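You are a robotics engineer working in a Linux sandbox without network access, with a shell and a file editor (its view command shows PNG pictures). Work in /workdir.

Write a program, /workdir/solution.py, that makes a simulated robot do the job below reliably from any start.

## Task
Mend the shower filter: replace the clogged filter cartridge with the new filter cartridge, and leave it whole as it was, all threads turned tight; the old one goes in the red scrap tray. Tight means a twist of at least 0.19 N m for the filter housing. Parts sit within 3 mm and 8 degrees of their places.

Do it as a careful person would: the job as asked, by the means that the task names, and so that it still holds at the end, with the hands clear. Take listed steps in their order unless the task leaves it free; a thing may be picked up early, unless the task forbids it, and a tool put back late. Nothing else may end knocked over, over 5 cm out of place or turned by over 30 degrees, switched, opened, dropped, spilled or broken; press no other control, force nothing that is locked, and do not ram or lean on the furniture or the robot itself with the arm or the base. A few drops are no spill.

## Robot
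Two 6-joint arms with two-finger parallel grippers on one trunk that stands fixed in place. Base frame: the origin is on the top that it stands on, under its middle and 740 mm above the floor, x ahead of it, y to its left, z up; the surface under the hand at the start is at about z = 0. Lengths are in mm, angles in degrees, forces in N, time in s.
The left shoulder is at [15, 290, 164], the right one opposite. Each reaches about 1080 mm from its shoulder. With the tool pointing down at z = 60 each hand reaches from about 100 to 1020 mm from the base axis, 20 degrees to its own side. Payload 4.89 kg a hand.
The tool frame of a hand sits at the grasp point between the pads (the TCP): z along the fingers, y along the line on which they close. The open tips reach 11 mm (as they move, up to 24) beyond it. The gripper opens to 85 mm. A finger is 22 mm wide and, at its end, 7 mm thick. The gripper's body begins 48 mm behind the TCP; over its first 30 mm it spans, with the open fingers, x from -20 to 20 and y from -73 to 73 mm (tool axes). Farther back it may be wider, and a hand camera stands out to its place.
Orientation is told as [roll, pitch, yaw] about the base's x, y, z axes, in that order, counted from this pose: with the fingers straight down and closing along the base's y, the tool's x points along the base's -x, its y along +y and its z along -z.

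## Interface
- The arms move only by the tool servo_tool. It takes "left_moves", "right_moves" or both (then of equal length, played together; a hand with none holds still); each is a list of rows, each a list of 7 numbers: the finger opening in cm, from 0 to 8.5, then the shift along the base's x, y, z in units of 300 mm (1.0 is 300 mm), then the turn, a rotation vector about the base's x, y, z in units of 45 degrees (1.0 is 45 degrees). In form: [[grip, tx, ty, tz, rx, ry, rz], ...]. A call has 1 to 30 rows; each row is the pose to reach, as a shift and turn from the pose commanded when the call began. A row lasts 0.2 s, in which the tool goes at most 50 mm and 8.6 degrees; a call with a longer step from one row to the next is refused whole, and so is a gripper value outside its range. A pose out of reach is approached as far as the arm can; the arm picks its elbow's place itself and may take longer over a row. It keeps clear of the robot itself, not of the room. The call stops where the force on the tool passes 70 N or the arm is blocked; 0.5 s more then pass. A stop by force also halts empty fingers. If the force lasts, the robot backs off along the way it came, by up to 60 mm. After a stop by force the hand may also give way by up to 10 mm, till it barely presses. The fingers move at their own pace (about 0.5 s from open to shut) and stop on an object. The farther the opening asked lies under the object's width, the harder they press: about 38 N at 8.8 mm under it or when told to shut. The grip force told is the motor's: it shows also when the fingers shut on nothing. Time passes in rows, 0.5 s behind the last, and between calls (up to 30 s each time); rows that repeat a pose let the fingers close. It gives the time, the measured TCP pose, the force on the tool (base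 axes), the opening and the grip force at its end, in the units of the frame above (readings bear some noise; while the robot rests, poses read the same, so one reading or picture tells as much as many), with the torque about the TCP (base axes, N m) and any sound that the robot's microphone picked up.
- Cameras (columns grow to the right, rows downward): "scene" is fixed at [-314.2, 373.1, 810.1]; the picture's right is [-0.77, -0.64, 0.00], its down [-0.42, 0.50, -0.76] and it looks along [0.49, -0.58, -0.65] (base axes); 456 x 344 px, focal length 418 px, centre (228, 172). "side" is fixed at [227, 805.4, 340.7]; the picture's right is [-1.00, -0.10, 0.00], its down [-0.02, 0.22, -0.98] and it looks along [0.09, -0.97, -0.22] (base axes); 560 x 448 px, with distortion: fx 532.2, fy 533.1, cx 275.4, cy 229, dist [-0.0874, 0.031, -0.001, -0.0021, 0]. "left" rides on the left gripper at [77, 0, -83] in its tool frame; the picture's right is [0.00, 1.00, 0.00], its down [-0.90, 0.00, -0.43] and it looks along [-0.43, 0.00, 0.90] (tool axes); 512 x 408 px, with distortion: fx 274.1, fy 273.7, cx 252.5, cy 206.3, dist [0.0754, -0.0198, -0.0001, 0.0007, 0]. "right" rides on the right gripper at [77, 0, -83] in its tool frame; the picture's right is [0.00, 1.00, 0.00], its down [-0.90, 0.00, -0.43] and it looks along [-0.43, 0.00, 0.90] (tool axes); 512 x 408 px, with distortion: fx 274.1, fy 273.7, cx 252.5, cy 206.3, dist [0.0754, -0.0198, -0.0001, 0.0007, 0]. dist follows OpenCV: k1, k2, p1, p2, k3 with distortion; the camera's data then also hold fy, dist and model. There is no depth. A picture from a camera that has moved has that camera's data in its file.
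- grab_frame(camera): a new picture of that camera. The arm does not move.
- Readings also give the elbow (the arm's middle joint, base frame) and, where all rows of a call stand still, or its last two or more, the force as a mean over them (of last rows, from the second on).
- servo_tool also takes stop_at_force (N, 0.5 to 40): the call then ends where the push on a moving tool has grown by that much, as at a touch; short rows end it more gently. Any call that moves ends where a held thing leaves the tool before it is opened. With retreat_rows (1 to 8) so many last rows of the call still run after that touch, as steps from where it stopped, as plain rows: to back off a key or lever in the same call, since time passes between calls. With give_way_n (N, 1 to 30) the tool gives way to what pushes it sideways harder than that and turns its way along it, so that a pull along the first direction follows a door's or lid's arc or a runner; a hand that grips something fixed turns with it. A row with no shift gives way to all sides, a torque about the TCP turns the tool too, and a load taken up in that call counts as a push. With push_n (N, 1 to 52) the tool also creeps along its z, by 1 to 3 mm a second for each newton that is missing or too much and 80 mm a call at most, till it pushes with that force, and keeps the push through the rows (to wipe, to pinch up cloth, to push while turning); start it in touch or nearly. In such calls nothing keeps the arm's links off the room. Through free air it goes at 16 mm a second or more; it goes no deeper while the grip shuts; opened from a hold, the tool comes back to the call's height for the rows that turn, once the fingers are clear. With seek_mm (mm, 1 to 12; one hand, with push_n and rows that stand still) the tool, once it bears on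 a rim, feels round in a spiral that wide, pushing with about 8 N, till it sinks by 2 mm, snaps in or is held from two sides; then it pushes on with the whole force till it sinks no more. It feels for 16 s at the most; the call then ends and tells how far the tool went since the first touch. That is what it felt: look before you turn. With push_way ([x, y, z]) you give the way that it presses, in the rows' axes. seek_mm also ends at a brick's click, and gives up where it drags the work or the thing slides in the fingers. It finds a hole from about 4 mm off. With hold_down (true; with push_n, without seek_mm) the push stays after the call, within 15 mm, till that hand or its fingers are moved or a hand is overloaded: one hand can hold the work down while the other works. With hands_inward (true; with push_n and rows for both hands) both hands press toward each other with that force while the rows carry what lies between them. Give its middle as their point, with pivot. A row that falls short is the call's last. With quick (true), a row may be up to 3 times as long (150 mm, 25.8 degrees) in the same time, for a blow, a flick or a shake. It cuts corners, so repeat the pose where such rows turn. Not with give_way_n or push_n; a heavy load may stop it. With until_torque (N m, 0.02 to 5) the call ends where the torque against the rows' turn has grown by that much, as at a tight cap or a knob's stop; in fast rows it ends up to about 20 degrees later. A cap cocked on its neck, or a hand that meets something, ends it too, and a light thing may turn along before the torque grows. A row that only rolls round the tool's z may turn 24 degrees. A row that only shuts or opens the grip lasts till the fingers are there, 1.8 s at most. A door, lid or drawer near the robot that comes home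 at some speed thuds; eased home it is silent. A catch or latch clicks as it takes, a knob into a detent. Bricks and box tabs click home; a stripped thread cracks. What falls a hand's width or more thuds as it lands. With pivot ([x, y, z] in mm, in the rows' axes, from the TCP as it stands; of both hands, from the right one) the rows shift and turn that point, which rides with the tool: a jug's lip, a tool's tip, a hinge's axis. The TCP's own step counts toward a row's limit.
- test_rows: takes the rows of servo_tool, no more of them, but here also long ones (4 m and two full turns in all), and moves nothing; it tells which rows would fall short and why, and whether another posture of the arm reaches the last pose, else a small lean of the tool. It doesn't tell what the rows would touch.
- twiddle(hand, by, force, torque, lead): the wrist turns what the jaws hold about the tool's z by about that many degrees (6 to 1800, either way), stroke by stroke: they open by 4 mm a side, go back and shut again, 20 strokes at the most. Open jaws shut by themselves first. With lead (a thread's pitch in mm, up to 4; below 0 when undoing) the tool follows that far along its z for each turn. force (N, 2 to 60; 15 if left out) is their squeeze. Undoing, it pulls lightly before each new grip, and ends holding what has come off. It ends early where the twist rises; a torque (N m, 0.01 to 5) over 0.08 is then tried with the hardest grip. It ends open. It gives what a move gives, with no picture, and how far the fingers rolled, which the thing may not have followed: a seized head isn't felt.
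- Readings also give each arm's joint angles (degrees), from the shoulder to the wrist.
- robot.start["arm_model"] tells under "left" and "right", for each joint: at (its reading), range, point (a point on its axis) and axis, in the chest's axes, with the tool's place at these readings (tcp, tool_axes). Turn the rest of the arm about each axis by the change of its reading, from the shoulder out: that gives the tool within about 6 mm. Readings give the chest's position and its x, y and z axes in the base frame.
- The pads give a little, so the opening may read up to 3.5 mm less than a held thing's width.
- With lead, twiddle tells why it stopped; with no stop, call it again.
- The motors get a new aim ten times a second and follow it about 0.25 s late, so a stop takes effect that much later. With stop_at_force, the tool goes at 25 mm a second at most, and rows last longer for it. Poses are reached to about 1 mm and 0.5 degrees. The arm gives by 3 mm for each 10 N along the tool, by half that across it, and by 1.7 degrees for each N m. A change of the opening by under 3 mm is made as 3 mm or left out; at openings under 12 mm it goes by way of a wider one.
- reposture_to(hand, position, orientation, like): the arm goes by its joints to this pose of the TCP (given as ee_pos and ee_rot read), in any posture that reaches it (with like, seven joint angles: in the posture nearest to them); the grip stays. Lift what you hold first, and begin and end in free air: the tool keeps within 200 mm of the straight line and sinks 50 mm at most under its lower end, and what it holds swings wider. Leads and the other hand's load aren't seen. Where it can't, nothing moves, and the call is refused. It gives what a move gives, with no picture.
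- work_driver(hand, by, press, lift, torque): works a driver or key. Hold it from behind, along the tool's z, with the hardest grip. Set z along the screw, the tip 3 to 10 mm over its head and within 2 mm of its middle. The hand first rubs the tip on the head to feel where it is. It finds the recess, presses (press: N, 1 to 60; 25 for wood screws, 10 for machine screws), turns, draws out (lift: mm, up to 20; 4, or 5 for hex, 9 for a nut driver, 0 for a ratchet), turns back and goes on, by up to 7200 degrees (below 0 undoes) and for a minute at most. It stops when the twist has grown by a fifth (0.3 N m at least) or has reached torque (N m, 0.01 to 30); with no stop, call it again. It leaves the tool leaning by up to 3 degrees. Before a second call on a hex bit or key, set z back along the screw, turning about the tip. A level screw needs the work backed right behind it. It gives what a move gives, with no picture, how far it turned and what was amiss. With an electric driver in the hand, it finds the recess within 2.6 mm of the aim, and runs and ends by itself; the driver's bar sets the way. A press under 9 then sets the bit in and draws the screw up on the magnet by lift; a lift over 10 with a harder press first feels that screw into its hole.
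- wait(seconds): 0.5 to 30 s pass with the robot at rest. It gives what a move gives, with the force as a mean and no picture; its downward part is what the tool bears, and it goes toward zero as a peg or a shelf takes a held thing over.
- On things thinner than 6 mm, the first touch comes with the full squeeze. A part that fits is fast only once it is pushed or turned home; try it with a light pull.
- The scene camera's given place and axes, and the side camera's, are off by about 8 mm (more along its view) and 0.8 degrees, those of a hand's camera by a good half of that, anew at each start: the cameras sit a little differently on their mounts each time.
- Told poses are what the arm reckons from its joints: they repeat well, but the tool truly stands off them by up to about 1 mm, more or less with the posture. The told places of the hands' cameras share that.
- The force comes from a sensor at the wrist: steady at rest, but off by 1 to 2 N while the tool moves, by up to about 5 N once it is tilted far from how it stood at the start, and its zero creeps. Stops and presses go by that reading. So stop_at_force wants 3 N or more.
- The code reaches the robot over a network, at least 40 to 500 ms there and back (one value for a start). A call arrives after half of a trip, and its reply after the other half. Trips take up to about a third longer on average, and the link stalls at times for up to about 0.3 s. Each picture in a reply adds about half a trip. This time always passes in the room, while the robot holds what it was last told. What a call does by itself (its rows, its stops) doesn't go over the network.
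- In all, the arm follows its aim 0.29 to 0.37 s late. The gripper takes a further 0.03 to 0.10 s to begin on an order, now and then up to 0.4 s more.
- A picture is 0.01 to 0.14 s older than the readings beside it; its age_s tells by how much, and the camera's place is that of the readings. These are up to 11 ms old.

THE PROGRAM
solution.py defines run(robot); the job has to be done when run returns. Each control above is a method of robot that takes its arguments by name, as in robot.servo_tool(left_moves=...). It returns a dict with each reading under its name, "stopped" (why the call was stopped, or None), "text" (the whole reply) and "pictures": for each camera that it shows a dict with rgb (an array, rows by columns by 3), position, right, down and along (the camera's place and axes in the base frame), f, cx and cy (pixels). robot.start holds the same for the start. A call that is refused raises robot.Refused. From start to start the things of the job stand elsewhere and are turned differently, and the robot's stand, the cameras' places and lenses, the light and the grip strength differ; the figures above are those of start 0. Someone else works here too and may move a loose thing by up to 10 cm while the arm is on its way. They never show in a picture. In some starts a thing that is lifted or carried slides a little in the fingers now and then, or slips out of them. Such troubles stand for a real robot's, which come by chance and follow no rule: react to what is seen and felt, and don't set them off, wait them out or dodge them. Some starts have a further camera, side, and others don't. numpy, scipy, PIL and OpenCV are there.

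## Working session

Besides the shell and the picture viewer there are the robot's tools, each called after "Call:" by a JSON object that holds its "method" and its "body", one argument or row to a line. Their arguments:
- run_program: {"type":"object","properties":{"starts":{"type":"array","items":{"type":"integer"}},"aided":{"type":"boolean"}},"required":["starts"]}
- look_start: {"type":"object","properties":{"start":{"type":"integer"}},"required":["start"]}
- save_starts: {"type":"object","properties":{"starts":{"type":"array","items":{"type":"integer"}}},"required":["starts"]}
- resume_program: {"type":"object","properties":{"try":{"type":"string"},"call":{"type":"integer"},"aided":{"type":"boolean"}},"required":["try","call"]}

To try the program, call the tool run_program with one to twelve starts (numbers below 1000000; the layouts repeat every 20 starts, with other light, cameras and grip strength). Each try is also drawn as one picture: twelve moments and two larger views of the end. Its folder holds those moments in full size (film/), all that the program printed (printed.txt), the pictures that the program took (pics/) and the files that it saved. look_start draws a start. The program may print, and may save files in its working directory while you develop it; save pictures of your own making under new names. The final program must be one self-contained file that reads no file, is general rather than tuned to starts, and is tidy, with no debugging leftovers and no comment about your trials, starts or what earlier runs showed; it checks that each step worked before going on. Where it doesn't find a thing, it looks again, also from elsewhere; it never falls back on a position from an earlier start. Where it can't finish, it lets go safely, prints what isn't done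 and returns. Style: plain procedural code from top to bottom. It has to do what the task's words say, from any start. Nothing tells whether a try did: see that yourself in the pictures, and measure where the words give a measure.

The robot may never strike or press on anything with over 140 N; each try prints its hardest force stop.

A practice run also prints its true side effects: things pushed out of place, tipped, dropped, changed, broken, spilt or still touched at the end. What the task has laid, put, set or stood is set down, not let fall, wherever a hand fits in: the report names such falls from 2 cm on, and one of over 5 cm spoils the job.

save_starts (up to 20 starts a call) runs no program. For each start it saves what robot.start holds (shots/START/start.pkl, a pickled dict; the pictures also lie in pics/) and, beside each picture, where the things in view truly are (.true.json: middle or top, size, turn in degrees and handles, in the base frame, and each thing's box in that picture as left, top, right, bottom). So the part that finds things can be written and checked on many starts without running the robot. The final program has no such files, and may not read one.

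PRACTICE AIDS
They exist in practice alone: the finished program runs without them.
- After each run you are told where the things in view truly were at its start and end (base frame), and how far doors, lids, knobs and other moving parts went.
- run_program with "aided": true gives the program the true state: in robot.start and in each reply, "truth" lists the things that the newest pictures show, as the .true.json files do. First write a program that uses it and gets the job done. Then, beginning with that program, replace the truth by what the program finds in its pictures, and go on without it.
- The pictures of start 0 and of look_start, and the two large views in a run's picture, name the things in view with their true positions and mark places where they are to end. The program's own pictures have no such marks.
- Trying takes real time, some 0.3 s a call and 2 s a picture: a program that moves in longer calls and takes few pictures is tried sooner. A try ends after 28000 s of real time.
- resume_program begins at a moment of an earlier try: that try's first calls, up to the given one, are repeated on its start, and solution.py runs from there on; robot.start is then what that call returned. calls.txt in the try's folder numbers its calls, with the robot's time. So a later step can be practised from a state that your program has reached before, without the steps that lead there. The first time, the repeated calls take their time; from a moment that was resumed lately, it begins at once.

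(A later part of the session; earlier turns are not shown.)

View /workdir/pics/all_scene.png

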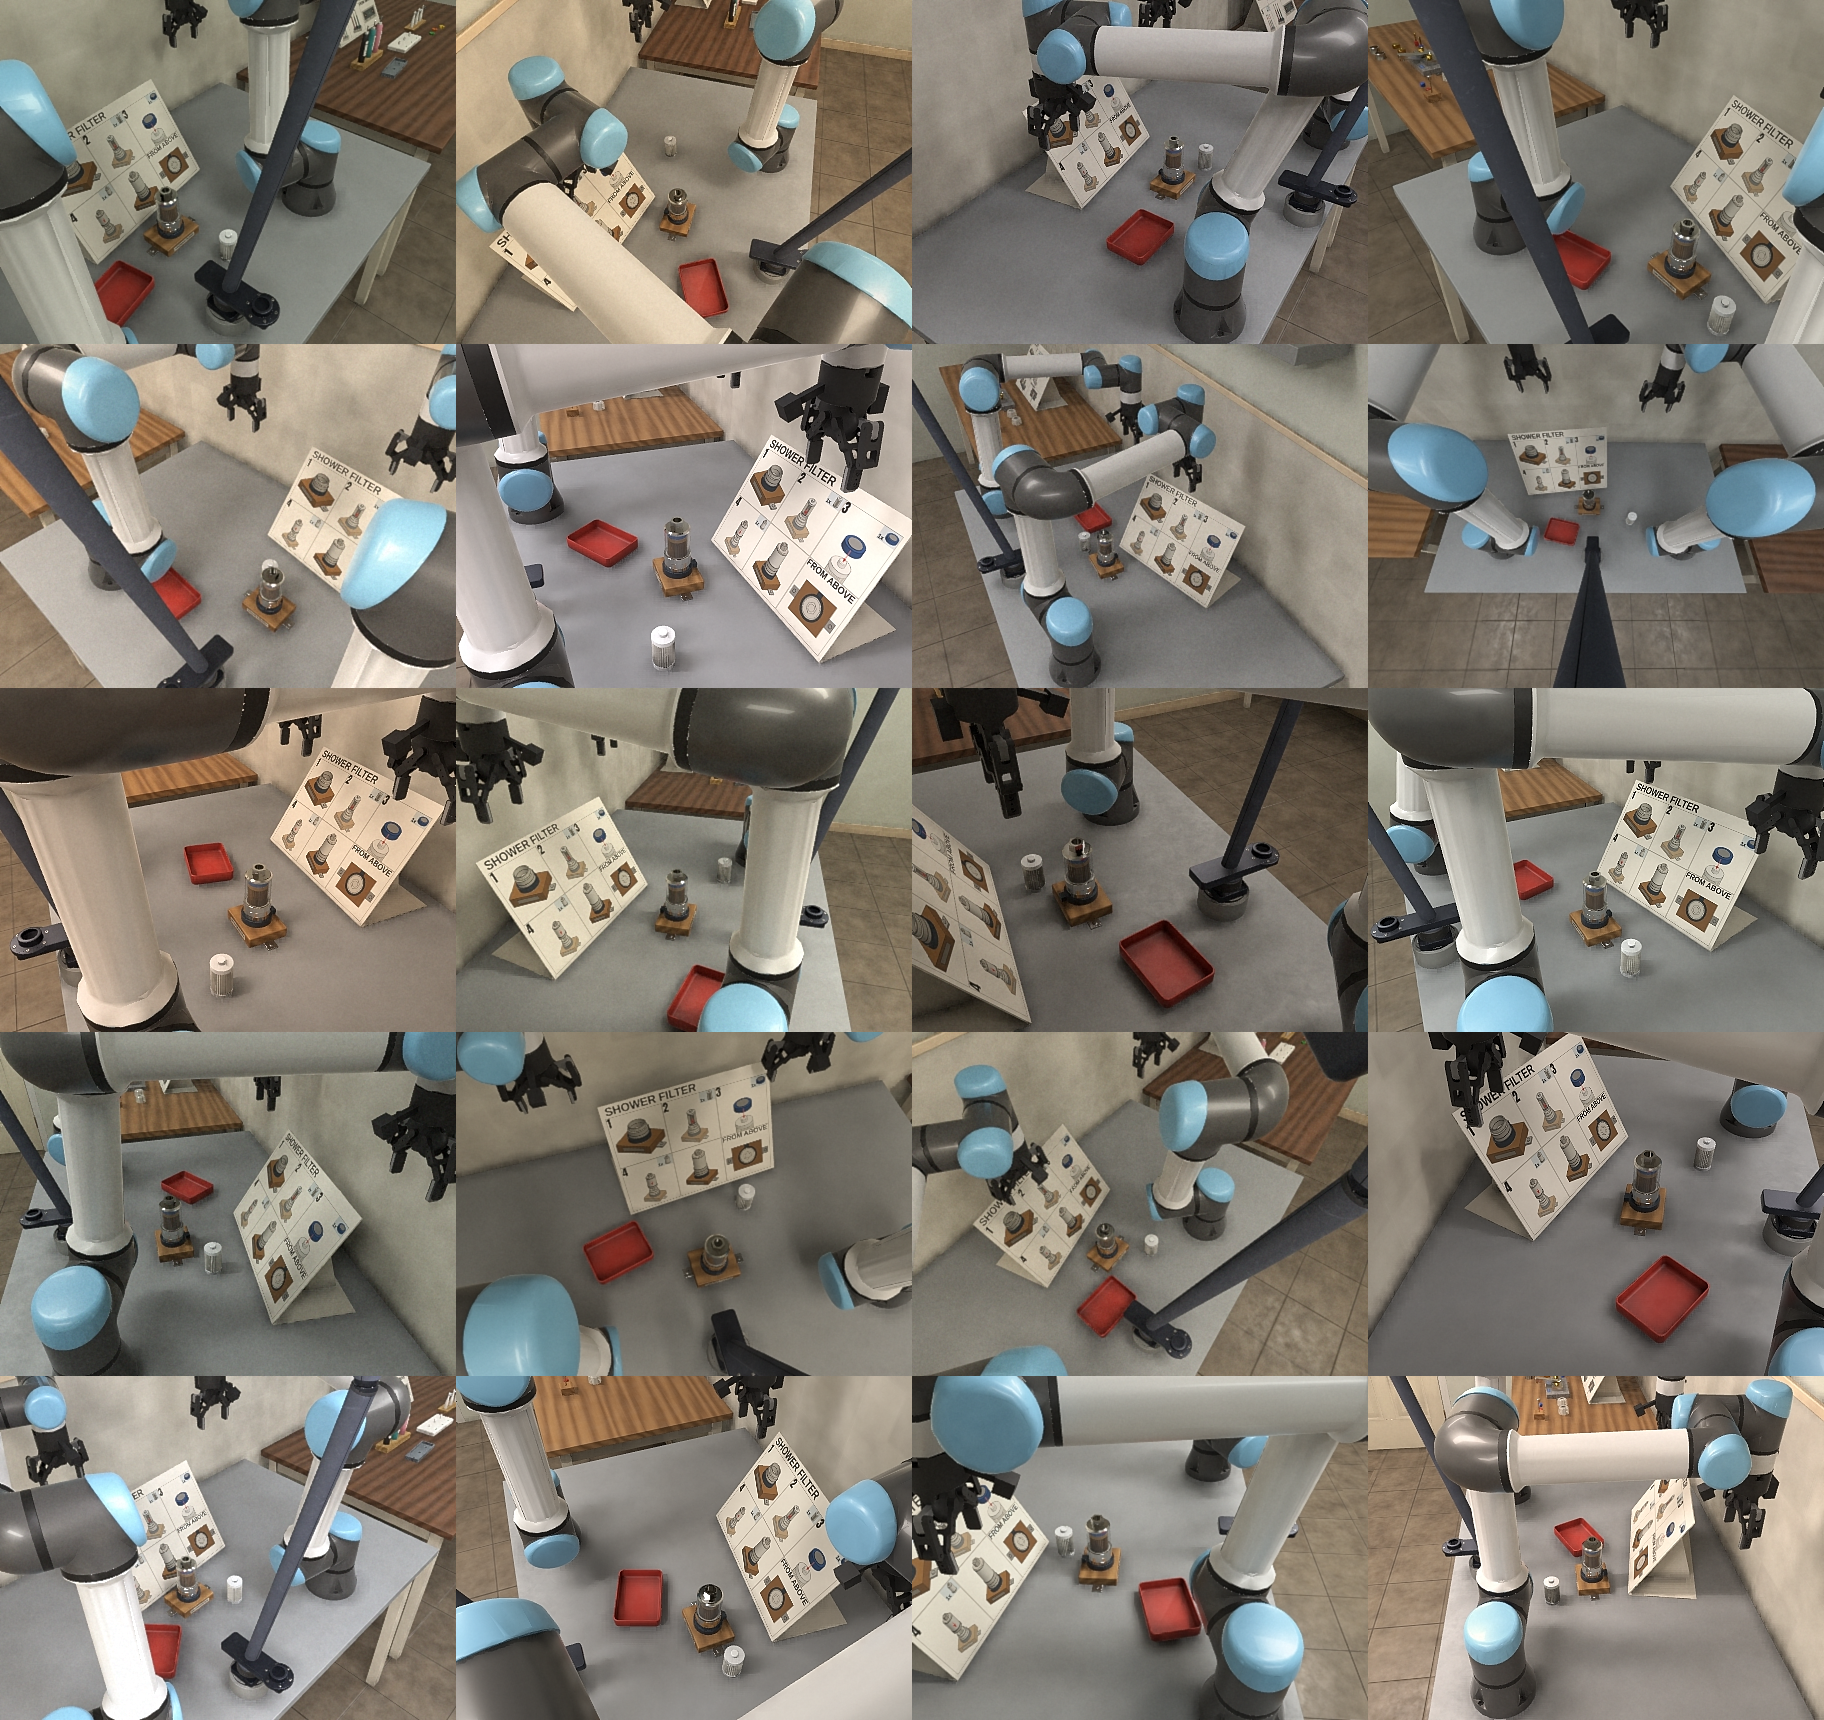

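View /workdir/pics/all_side.png

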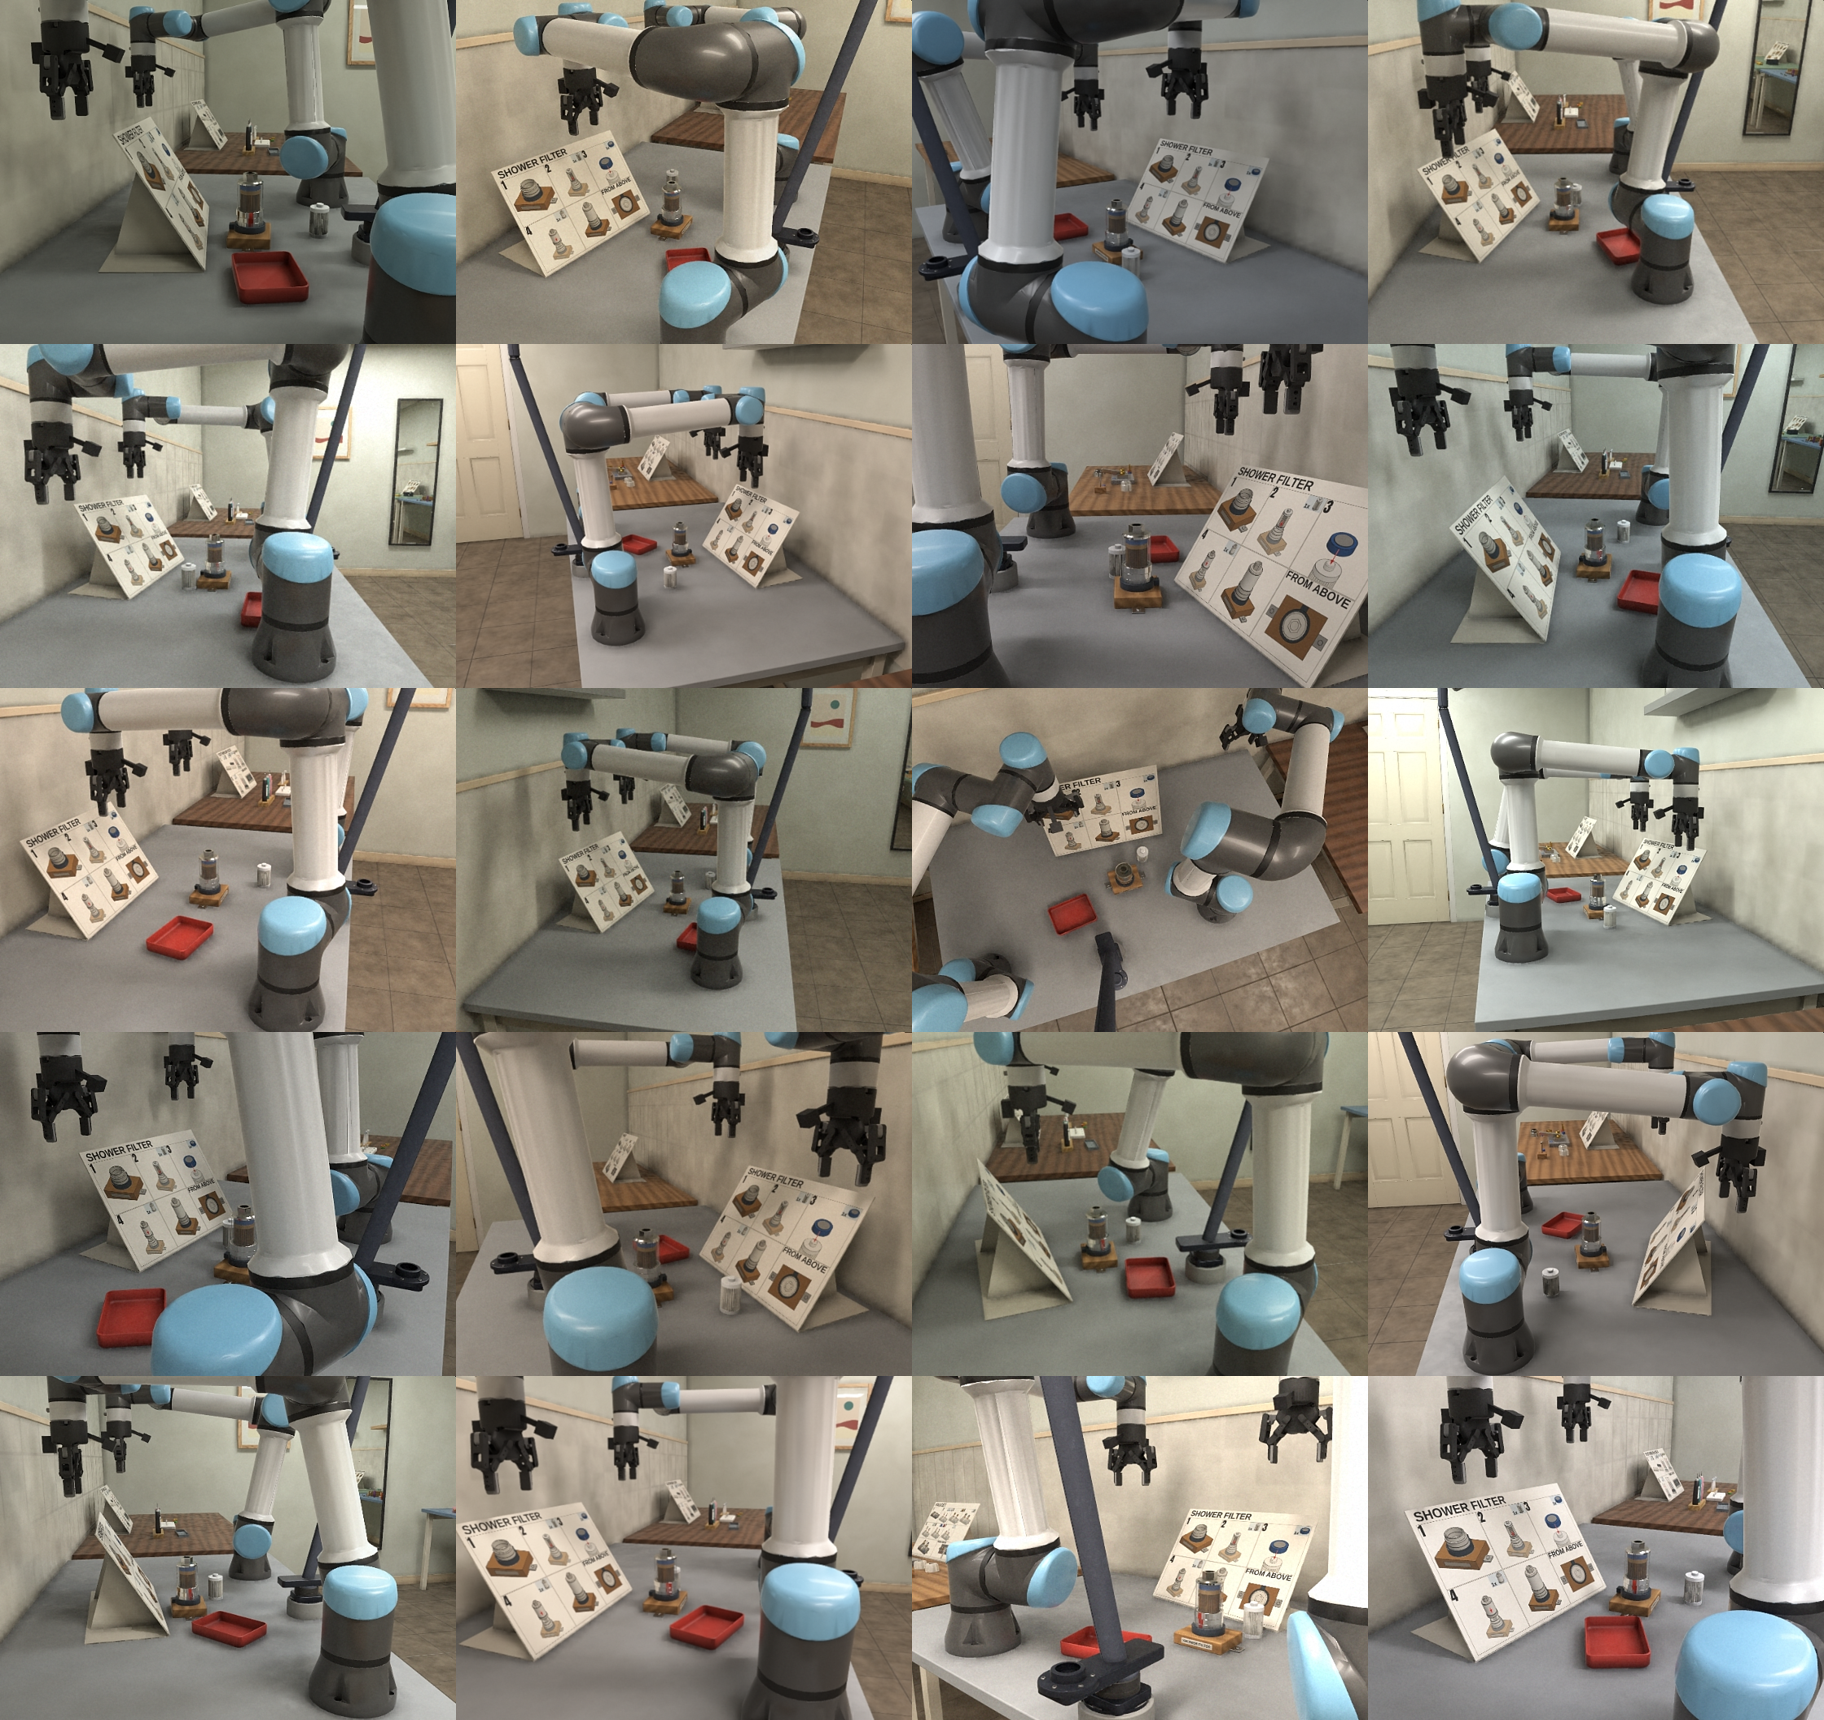

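```bash
cd /workdir; mkdir -p dev; cat > dev/base.py <<'EOF'
import numpy as np, cv2, pickle
from scipy.spatial.transform import Rotation as Rot
DOWN = np.diag([-1.0, 1.0, -1.0])
S = {}
def rpy(r,p,y): return Rot.from_euler('xyz',[r,p,y],degrees=True)
def pose(h):
    r=S['last']; return np.array(r[h+'_ee_pos'],float), rpy(*r[h+'_ee_rot'])
def brief(r,h):
    return f"t={r['clock']} pos={r[h+'_ee_pos']} rot={r[h+'_ee_rot']} F={r[h+'_wrist_force']} M={r[h+'_moment']} op={r[h+'_opening']} gf={r[h+'_grasp_force']} j={r[h+'_joint angles']} stop={r['stopped']}"
def move(robot,h,p=None,R=None,grip=None,step=40,astep=8,hold=0,**kw):
    p0,R0=pose(h)
    if p is None: p=p0
    if R is None: R=R0
    if grip is not None: S[h]=grip
    g=S.get(h,85)/10
    d=np.array(p,float)-p0; rv=(R*R0.inv()).as_rotvec(degrees=True)
    n=int(max(1,np.ceil(np.linalg.norm(d)/step),np.ceil(np.linalg.norm(rv)/astep)))
    k=int(np.ceil(n/(30-hold))); m=int(np.ceil(n/k))
    for c in range(k):
        rows=[[g,*(d/k*(i+1)/m/300),*(rv/k*(i+1)/m/45)] for i in range(m)]
        rows+= [rows[-1]]*hold
        r=robot.servo_tool(**{h+'_moves':[[float(x) for x in q] for q in rows]},**kw)
        S['last']=r
        if r['stopped']: break
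    print('move',h,brief(r,h))
    return r
def snap(robot,cam,name):
    r=robot.grab_frame(camera=cam)
    p=r['pictures'][cam]
    pickle.dump(p,open(name+'.pkl','wb'))
    cv2.imwrite(name+'.png',p['rgb'][:,:,::-1])
    return p
def truth(r):
    return {t['name']:t for t in r['truth']} if isinstance(r['truth'],list) else r['truth']
EOF
cat dev/base.py > solution.py; cat >> solution.py <<'EOF'
def run(robot):
    S['last']=robot.start
    print(robot.start.get('truth'))
    h='right'
    move(robot,h,[600,-511,400])
    r=move(robot,h,[330,-100,400])
    print(r['text']); print(r.keys(), list(r['pictures']))
    snap(robot,h,'a0')
    move(robot,h,[380,-100,300],rpy(0,-25,0)); snap(robot,h,'a1')
    move(robot,h,[400,-10,250],rpy(0,-25,0)); snap(robot,h,'a2')
    move(robot,h,[410,-100,250],rpy(0,-25,0)); snap(robot,h,'a3')
    move(robot,h,[425,-200,250],rpy(0,-25,0)); snap(robot,h,'a4')
    move(robot,h,[300,-80,260],rpy(0,0,0)); snap(robot,h,'a5')
    move(robot,h,[255,-80,200],rpy(0,0,0)); snap(robot,h,'a6')
    move(robot,h,[255,-80,260],rpy(0,0,90)); snap(robot,h,'a7')
    move(robot,h,[255,-160,180],rpy(0,-30,90)); snap(robot,h,'a8')
    move(robot,h,[255,-160,90],rpy(0,-50,90)); snap(robot,h,'a9')
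EOF
```

```text
(no output)
```

Call:
{"method": "run_program", "body": {
  "starts": [0],
  "aided": true
}}

```text
start 0: the program ran to its end; ended at 28 s after 21 calls; force stops 0; side effects: none; picture: runs/002_start0/film.png
truly, at the start (base frame, mm): new filter cartridge middle [103.0, -122.0, 40.0], turned 71.0 degrees; strainer cap middle [255.0, -80.0, 128.0], turned -90.0 degrees; filter housing middle [255.0, -80.0, 110.0], turned -90.0 degrees; clogged filter cartridge middle [255.0, -80.0, 90.0], turned -90.0 degrees; scrap top [215.0, 130.0, 4.0], turned -80.0 degrees; leaflet middle [447.0, -98.0, 133.0], turned -83.0 degrees; red scrap tray middle [215.0, 130.0, 15.0], turned -80.0 degrees
truly, at the end (base frame, mm): new filter cartridge middle [103.0, -122.0, 40.0], turned 71.0 degrees; strainer cap middle [255.0, -80.0, 128.0], turned -90.0 degrees; filter housing middle [255.0, -80.0, 110.0], turned -90.0 degrees; clogged filter cartridge middle [255.0, -80.0, 90.0], turned -90.0 degrees; scrap top [215.0, 130.0, 4.0], turned -80.0 degrees; leaflet middle [447.0, -98.0, 133.0], turned -83.0 degrees; red scrap tray middle [215.0, 130.0, 15.0], turned -80.0 degrees
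 581.9]
right_ee_pos: [330.2, -100.0, 400.0]
right_ee_rot: [-0.2, -0.1, 0.0]
right_wrist_force: [0.4, -0.1, 0.5]
right_moment: [0.01, 0.04, -0.02]
right_opening: 85.2
right_grasp_force: 0.0
right_joint angles: [31.3, -12.2, 0.0, 93.0, 80.8, 90.2, 31.3]
right_elbow: [-21.0, -461.0, 579.2]
right joints allow a turn about the tool's z of: [140.0, -200.0]
chest position: [0.1, 0.1, 163.9]
chest axes: [[1.0, 0.0, 0.0], [0.0, 1.0, 0.0], [0.0, 0.0, 1.0]]
dict_keys(['stopped', 'text', 'clock', 'left_ee_pos', 'left_ee_rot', 'left_wrist_force', 'left_moment', 'left_opening', 'left_grasp_force', 'left_joint angles', 'left_elbow', 'right_ee_pos', 'right_ee_rot', 'right_wrist_force', 'right_moment', 'right_opening', 'right_grasp_force', 'right_joint angles', 'right_elbow', "right joints allow a turn about the tool's z of", 'chest position', 'chest axes', 'truth', 'pictures']) []
move right t=7.5 pos=[379.9, -99.5, 300.6] rot=[0.1, -24.8, 0.0] F=[0.7, 0.0, -0.1] M=[-0.01, 0.1, -0.02] op=85.2 gf=0.2 j=[35.5, -15.2, 0.0, 118.3, 123.8, 104.1, 32.9] stop=None
move right t=9.7 pos=[400.3, -10.1, 249.4] rot=[-0.2, -24.9, 0.0] F=[0.1, -0.8, 0.0] M=[0.1, 0.03, 0.03] op=85.2 gf=0.0 j=[43.5, -0.1, 0.0, 112.9, 131.3, 106.9, 40.7] stop=None
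move right t=11.9 pos=[409.8, -100.1, 250.1] rot=[0.2, -25.2, 0.1] F=[-0.1, -0.2, -0.2] M=[0.02, 0.01, -0.01] op=85.2 gf=0.0 j=[32.8, -10.1, 0.0, 122.6, 134.2, 103.2, 30.2] stop=None
move right t=14.1 pos=[425.2, -199.8, 250.5] rot=[0.2, -25.1, 0.0] F=[0.6, -0.7, -0.6] M=[0.06, 0.06, 0.03] op=85.2 gf=0.0 j=[16.8, -19.9, 0.0, 130.0, 134.4, 96.9, 15.3] stop=None
move right t=16.7 pos=[299.6, -80.6, 260.3] rot=[-0.5, -0.2, -0.3] F=[-0.3, -0.1, 0.1] M=[0.02, -0.04, 0.0] op=85.2 gf=0.0 j=[36.3, -12.2, 0.0, 113.5, 101.2, 90.6, 36.6] stop=None
move right t=18.7 pos=[255.1, -79.7, 199.4] rot=[0.4, 0.3, 0.2] F=[-0.1, -0.4, 0.4] M=[0.06, 0.0, -0.01] op=85.2 gf=0.1 j=[39.9, -13.6, 0.0, 123.8, 110.3, 89.5, 39.7] stop=None
move right t=22.6 pos=[255.1, -80.1, 259.6] rot=[0.0, 0.1, 90.1] F=[-0.3, -0.1, -0.7] M=[0.0, -0.04, -0.03] op=85.2 gf=0.2 j=[40.2, -16.0, 0.0, 116.4, 100.4, 90.1, -49.8] stop=None
move right t=25.0 pos=[254.9, -159.6, 180.5] rot=[0.0, -30.3, 89.8] F=[0.2, 0.1, 1.1] M=[-0.14, 0.04, 0.0] op=85.2 gf=0.0 j=[1.2, -41.8, 0.0, 145.5, 104.5, 59.7, -88.4] stop=None
move right t=27.2 pos=[255.3, -160.2, 108.9] rot=[-0.2, -45.5, 90.2] F=[0.3, -0.4, 1.1] M=[-0.15, 0.03, 0.02] op=85.2 gf=0.0 j=[-14.7, -40.8, 0.0, 158.5, 103.3, 46.4, -110.7] stop=None
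```

```bash
cd /workdir; ls runs/002_start0 runs/002_start0/*/ ; head -c 2500 runs/002_start0/printed.txt; cat runs/002_start0/calls.txt | cut -c1-200 | head -30
cat > dev/mont.py <<'EOF'
import sys, cv2, numpy as np
out=sys.argv[1]; cols=int(sys.argv[2]); sc=float(sys.argv[3]); fs=sys.argv[4:]
ims=[cv2.imread(f) for f in fs]
ims=[cv2.resize(i,None,fx=sc,fy=sc,interpolation=cv2.INTER_CUBIC if sc>1 else cv2.INTER_AREA) for i in ims]
h=max(i.shape[0] for i in ims); w=max(i.shape[1] for i in ims)
rows=(len(ims)+cols-1)//cols
W=np.zeros((rows*h,cols*w,3),np.uint8)
for k,i in enumerate(ims):
    cv2.putText(i,'/'.join(fs[k].split('/')[1:])[-34:],(4,12),0,0.4,(0,255,255),1)
    W[(k//cols)*h:(k//cols)*h+i.shape[0],(k%cols)*w:(k%cols)*w+i.shape[1]]=i
cv2.imwrite(out,W)
EOF
```

```text
runs/002_start0:
a0.pkl
a0.png
a1.pkl
a1.png
a2.pkl
a2.png
a3.pkl
a3.png
a4.pkl
a4.png
a5.pkl
a5.png
a6.pkl
a6.png
a7.pkl
a7.png
a8.pkl
a8.png
a9.pkl
a9.png
calls.txt
film
film.png
pics
printed.txt
solution.py

runs/002_start0/film/:
00_0s.png
01_0s.png
02_5s.png
03_5s.png
04_12s.png
05_12s.png
06_17s.png
07_17s.png
08_23s.png
09_23s.png
10_28s.png
11_28s.png

runs/002_start0/pics/:
000_left.json
000_left.png
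000_right.json
000_right.png
000_scene.json
000_scene.png
000_side.json
000_side.png
004_right.json
004_right.png
006_right.json
006_right.png
008_right.json
008_right.png
011_right.json
011_right.png
013_right.json
013_right.png
015_right.json
015_right.png
018_right.json
018_right.png
021_right.json
021_right.png
023_right.json
023_right.png
025_right.json
025_right.png
[{'name': 'new filter cartridge', 'centre': [103.0, -122.0, 40.0], 'size': [42.0, 42.0, 80.0], 'yaw': 71.0, 'tilt': 0, 'foot_top_z': [0.0, 80.0]}, {'name': 'strainer cap', 'centre': [255.0, -80.0, 128.0], 'size': [42.0, 42.0, 13.0], 'yaw': -90.0, 'tilt': 0, 'foot_top_z': [122.0, 135.0]}, {'name': 'filter housing', 'centre': [255.0, -80.0, 110.0], 'size': [59.0, 58.0, 96.0], 'yaw': -90.0, 'tilt': 0, 'foot_top_z': [62.0, 158.0]}, {'name': 'clogged filter cartridge', 'centre': [255.0, -80.0, 90.0], 'size': [42.0, 42.0, 80.0], 'yaw': -90.0, 'tilt': 0, 'foot_top_z': [50.0, 130.0]}, {'name': 'scrap', 'top': [215.0, 130.0, 4.0], 'size': [144.0, 104.0], 'yaw': -80.0}, {'name': 'leaflet', 'centre': [447.0, -98.0, 133.0], 'size': [420.0, 193.0, 265.0], 'yaw': -83.0, 'tilt': 0, 'foot_top_z': [0.0, 265.0]}, {'name': 'red scrap tray', 'centre': [215.0, 130.0, 15.0], 'size': [150.0, 110.0, 30.0], 'yaw': -80.0, 'tilt': 0, 'foot_top_z': [0.0, 30.0]}]
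move right t=1.5 pos=[599.2, -511.6, 399.7] rot=[-0.1, -0.1, 0.0] F=[-0.1, -0.4, -0.1] M=[0.07, 0.0, -0.03] op=85.2 gf=0.2 j=[-23.8, 5.6, 0.0, 76.4, 82.1, 90.0, -23.8] stop=None
move right t=5.1 pos=[330.2, -100.0, 400.0] rot=[-0.2, -0.1, 0.0] F=[0.4, -0.1, 0.5] M=[0.01, 0.04, -0.02] op=85.2 gf=0.0 j=[31.3, -12.2, 0.0, 93.0, 80.8, 90.2, 31.3] stop=None
clock: 5.1
left_ee_pos: [550.2, 107.7, 304.6]
left_ee_rot: [0.0, 0.0, 0.0]
left_wrist_force: [-0.1, 0.2, -0.2]
left_moment: [-0.03, -0.02, 0.0]
left_opening: 85.2
left_grasp_force: 0.0
left_joint angles: [19.2, 10.2, 0.0, 85.0, 95.2, 90.0, 19.2]
left_elbow: [128.9, 388.9, 581.9]
right_ee_pos: [330.2, -100.0, 400.0]
right_ee_rot: [-0.2, -0.1, 0.0]
right_wrist_force: [0.4, -0.1, 0.5]
right_moment: [0.01, 0.04, -0.02]
right_opening: 85.2
right_grasp_force: 0.0
right_joint angles: [31.3, -12.2, 0.0, 93.0, 80.8, 90.2, 31.3]
right_elbow: [-21.0, -461.0, 579.2]
right joints allow a turn about the tool's z of: [140.0, -200.0]
chest position: [0.1, 0.1, 163.9]
chest axes: [[1.0, 0.0, 0.0], [0.0, 1.0, 0.0], [0.0, 0.0, 1.0]]
dict_keys(['stopped', 'text', 'clock', 'left_ee_pos', 'left_ee_rot', 'left_wrist_force', 'left_moment', 'left_opening', 'left_grasp_force', 'left_joint angles', 'left_elbow', 'right_ee_pos', 'right_ee_rot', 'right_wrist_force', 'right_moment', 'right_opening', 'right_grasp_force', 'right_joint angles', 'right_elbow', "right joints allow a turn about the tool's z of", 'chest position', 'chest axes', 'truth', 'pictures']) []
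move right t=7.5 pos=[379.9, -99.5, 300.6] ro1 1.5 s servo_tool
2 5.1 s servo_tool
3 5.5 s grab_frame
4 7.5 s servo_tool
5 7.9 s grab_frame
6 9.7 s servo_tool
7 10.1 s grab_frame
8 11.9 s servo_tool
9 12.3 s grab_frame
10 14.1 s servo_tool
11 14.5 s grab_frame
12 16.7 s servo_tool
13 17.1 s grab_frame
14 18.7 s servo_tool
15 19.0 s grab_frame
16 22.6 s servo_tool
17 23.0 s grab_frame
18 25.0 s servo_tool
19 25.4 s grab_frame
20 27.2 s servo_tool
21 27.6 s grab_frame
```

```bash
cd /workdir; python3 dev/mont.py pics/m.png 2 1.5 runs/002_start0/a{1,2,3,4}.png;  python3 dev/mont.py pics/m2.png 3 1.3 runs/002_start0/a{0,5,6,7,8,9}.png
```

```text
(no output)
```

View /workdir/pics/m.png

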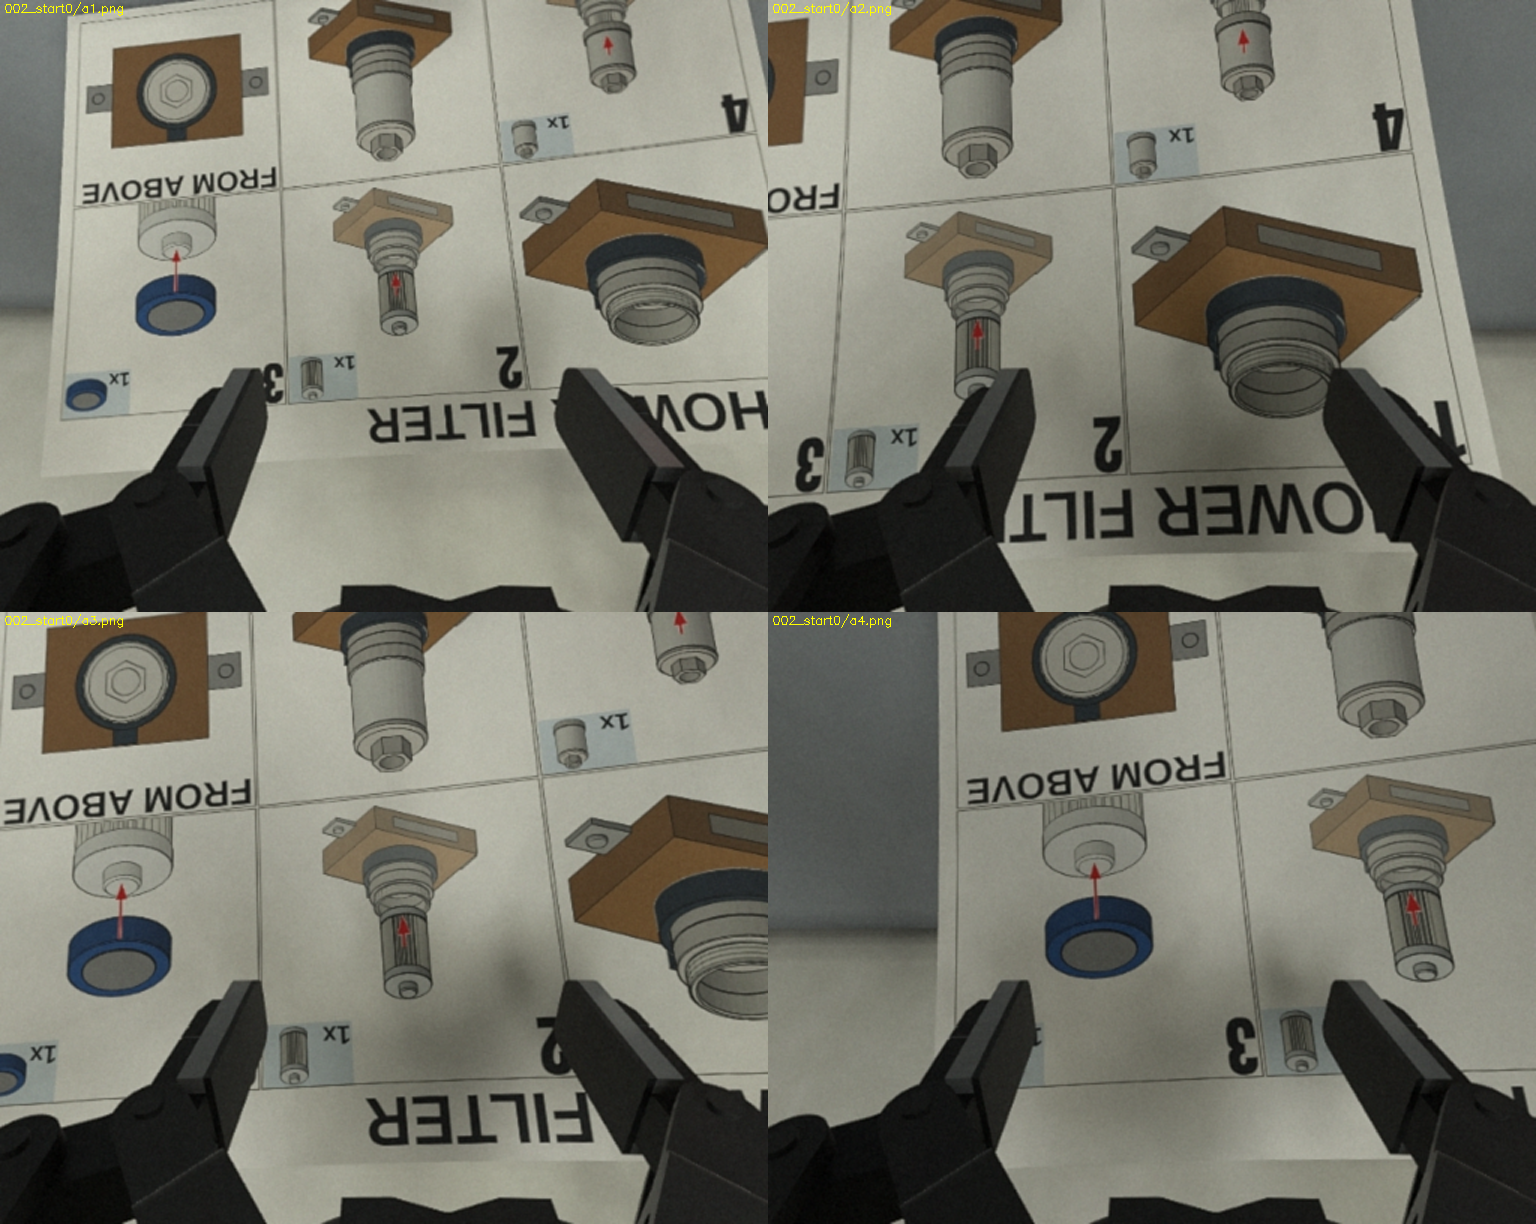

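View /workdir/pics/m2.png

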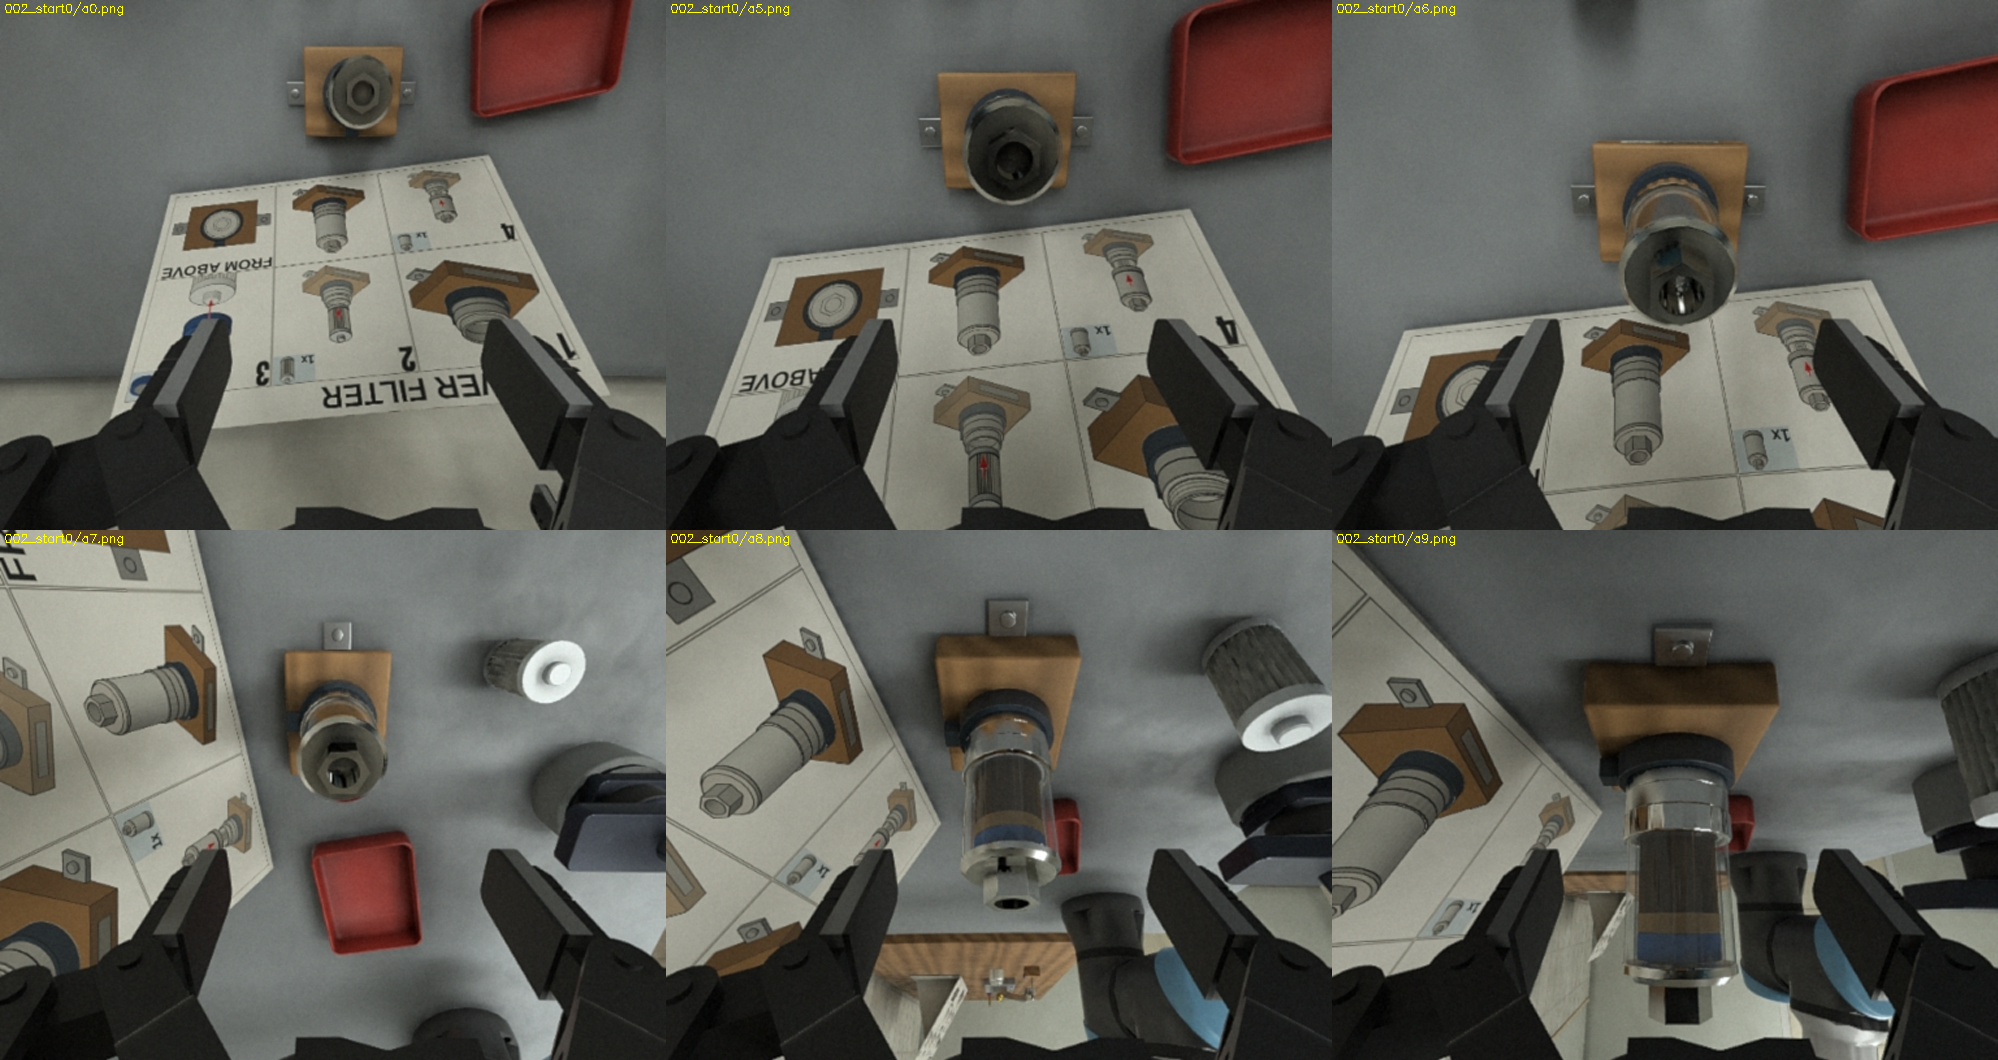

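```bash
cd /workdir; cat > dev/cam.py <<'EOF'
import numpy as np, cv2, pickle, json
def project(p, X):
    X=np.asarray(X,float)-p['position']
    z=X@p['along']; x=X@p['right']/z; y=X@p['down']/z
    k1,k2,p1,p2,k3=p.get('dist',np.zeros(5))
    r2=x*x+y*y; k=1+r2*(k1+r2*(k2+r2*k3))
    u=x*k+2*p1*x*y+p2*(r2+2*x*x); v=y*k+p1*(r2+2*y*y)+2*p2*x*y
    return np.stack([p['cx']+p['f']*u,p['cy']+p.get('fy',p['f'])*v],-1)
def plane(p,o,a,b,ra,rb,s=5):
    A,B=np.meshgrid(np.arange(ra[0],ra[1],np.sign(ra[1]-ra[0])/s),np.arange(rb[0],rb[1],np.sign(rb[1]-rb[0])/s))
    X=np.array(o,float)+A[...,None]*np.array(a,float)+B[...,None]*np.array(b,float)
    uv=project(p,X).astype(np.float32)
    im=cv2.remap(np.ascontiguousarray(p['rgb'][:,:,::-1]),uv[...,0],uv[...,1],cv2.INTER_CUBIC)
    im=(255*(im/255.)**0.7).astype(np.uint8)
    for t in range(int(min(ra))//10*10,int(max(ra)),10):
        x=int(abs(t-ra[0])*s); cv2.line(im,(x,0),(x,8),(0,255,255)); cv2.putText(im,str(t),(x-8,20),0,0.35,(0,255,255))
    for t in range(int(min(rb))//10*10,int(max(rb)),10):
        y=int(abs(t-rb[0])*s); cv2.line(im,(0,y),(8,y),(0,255,255)); cv2.putText(im,str(t),(10,y+3),0,0.35,(0,255,255))
    return im
def load(f): return pickle.load(open(f,'rb'))
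EOF
python3 -c "
import sys; sys.path.insert(0,'dev')
from cam import *
d='runs/002_start0/'
a=plane(load(d+'a9.pkl'),[255,-80,0],[1,0,0],[0,0,1],(-60,60),(180,-20))
b=plane(load(d+'a7.pkl'),[255,-80,158],[1,0,0],[0,1,0],(-50,50),(50,-50))
c=plane(load(d+'a0.pkl'),[255,-80,22],[1,0,0],[0,1,0],(-70,70),(70,-70),s=5)[100:600,100:600]
e=plane(load(d+'a7.pkl'),[255,-80,22],[1,0,0],[0,1,0],(-50,50),(20,-80),s=5)
f=plane(load(d+'a7.pkl'),[103,-122,72],[1,0,0],[0,1,0],(-50,50),(50,-50),s=5)
cv2.imwrite('pics/m.png',np.hstack([a,np.vstack([b,c]),np.vstack([e,f])]))
"
cat dev/base.py > solution.py; cat >> solution.py <<'EOF'
def show(r):
    for t in r['truth']:
        if t['name'] in('strainer cap','filter housing','clogged filter cartridge','new filter cartridge'): print('   ',t['name'],t['centre'],t['yaw'],t['tilt'],t['foot_top_z'])
def run(robot):
    S['last']=robot.start
    T=truth(robot.start); x,y,_=T['filter housing']['centre']
    h='right'
    p,_=pose(h)
    move(robot,h,[p[0],p[1],400])
    move(robot,h,[x,y,400])
    move(robot,h,[x,y,200],rpy(0,0,0))
    move(robot,h,[x,y,138],rpy(0,0,0),step=20,hold=2); snap(robot,h,'a0')
    r=move(robot,h,grip=50,hold=4); snap(robot,h,'a1')
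    r=move(robot,h,grip=70,hold=4)
    for i in range(6):
        r=robot.twiddle(hand=h,by=-180,force=30,lead=-2); S['last']=r
        print(r['text']); show(robot.grab_frame(camera='side'))
        snap(robot,h,f'b{i}')
EOF
```

```text
(no output)
```

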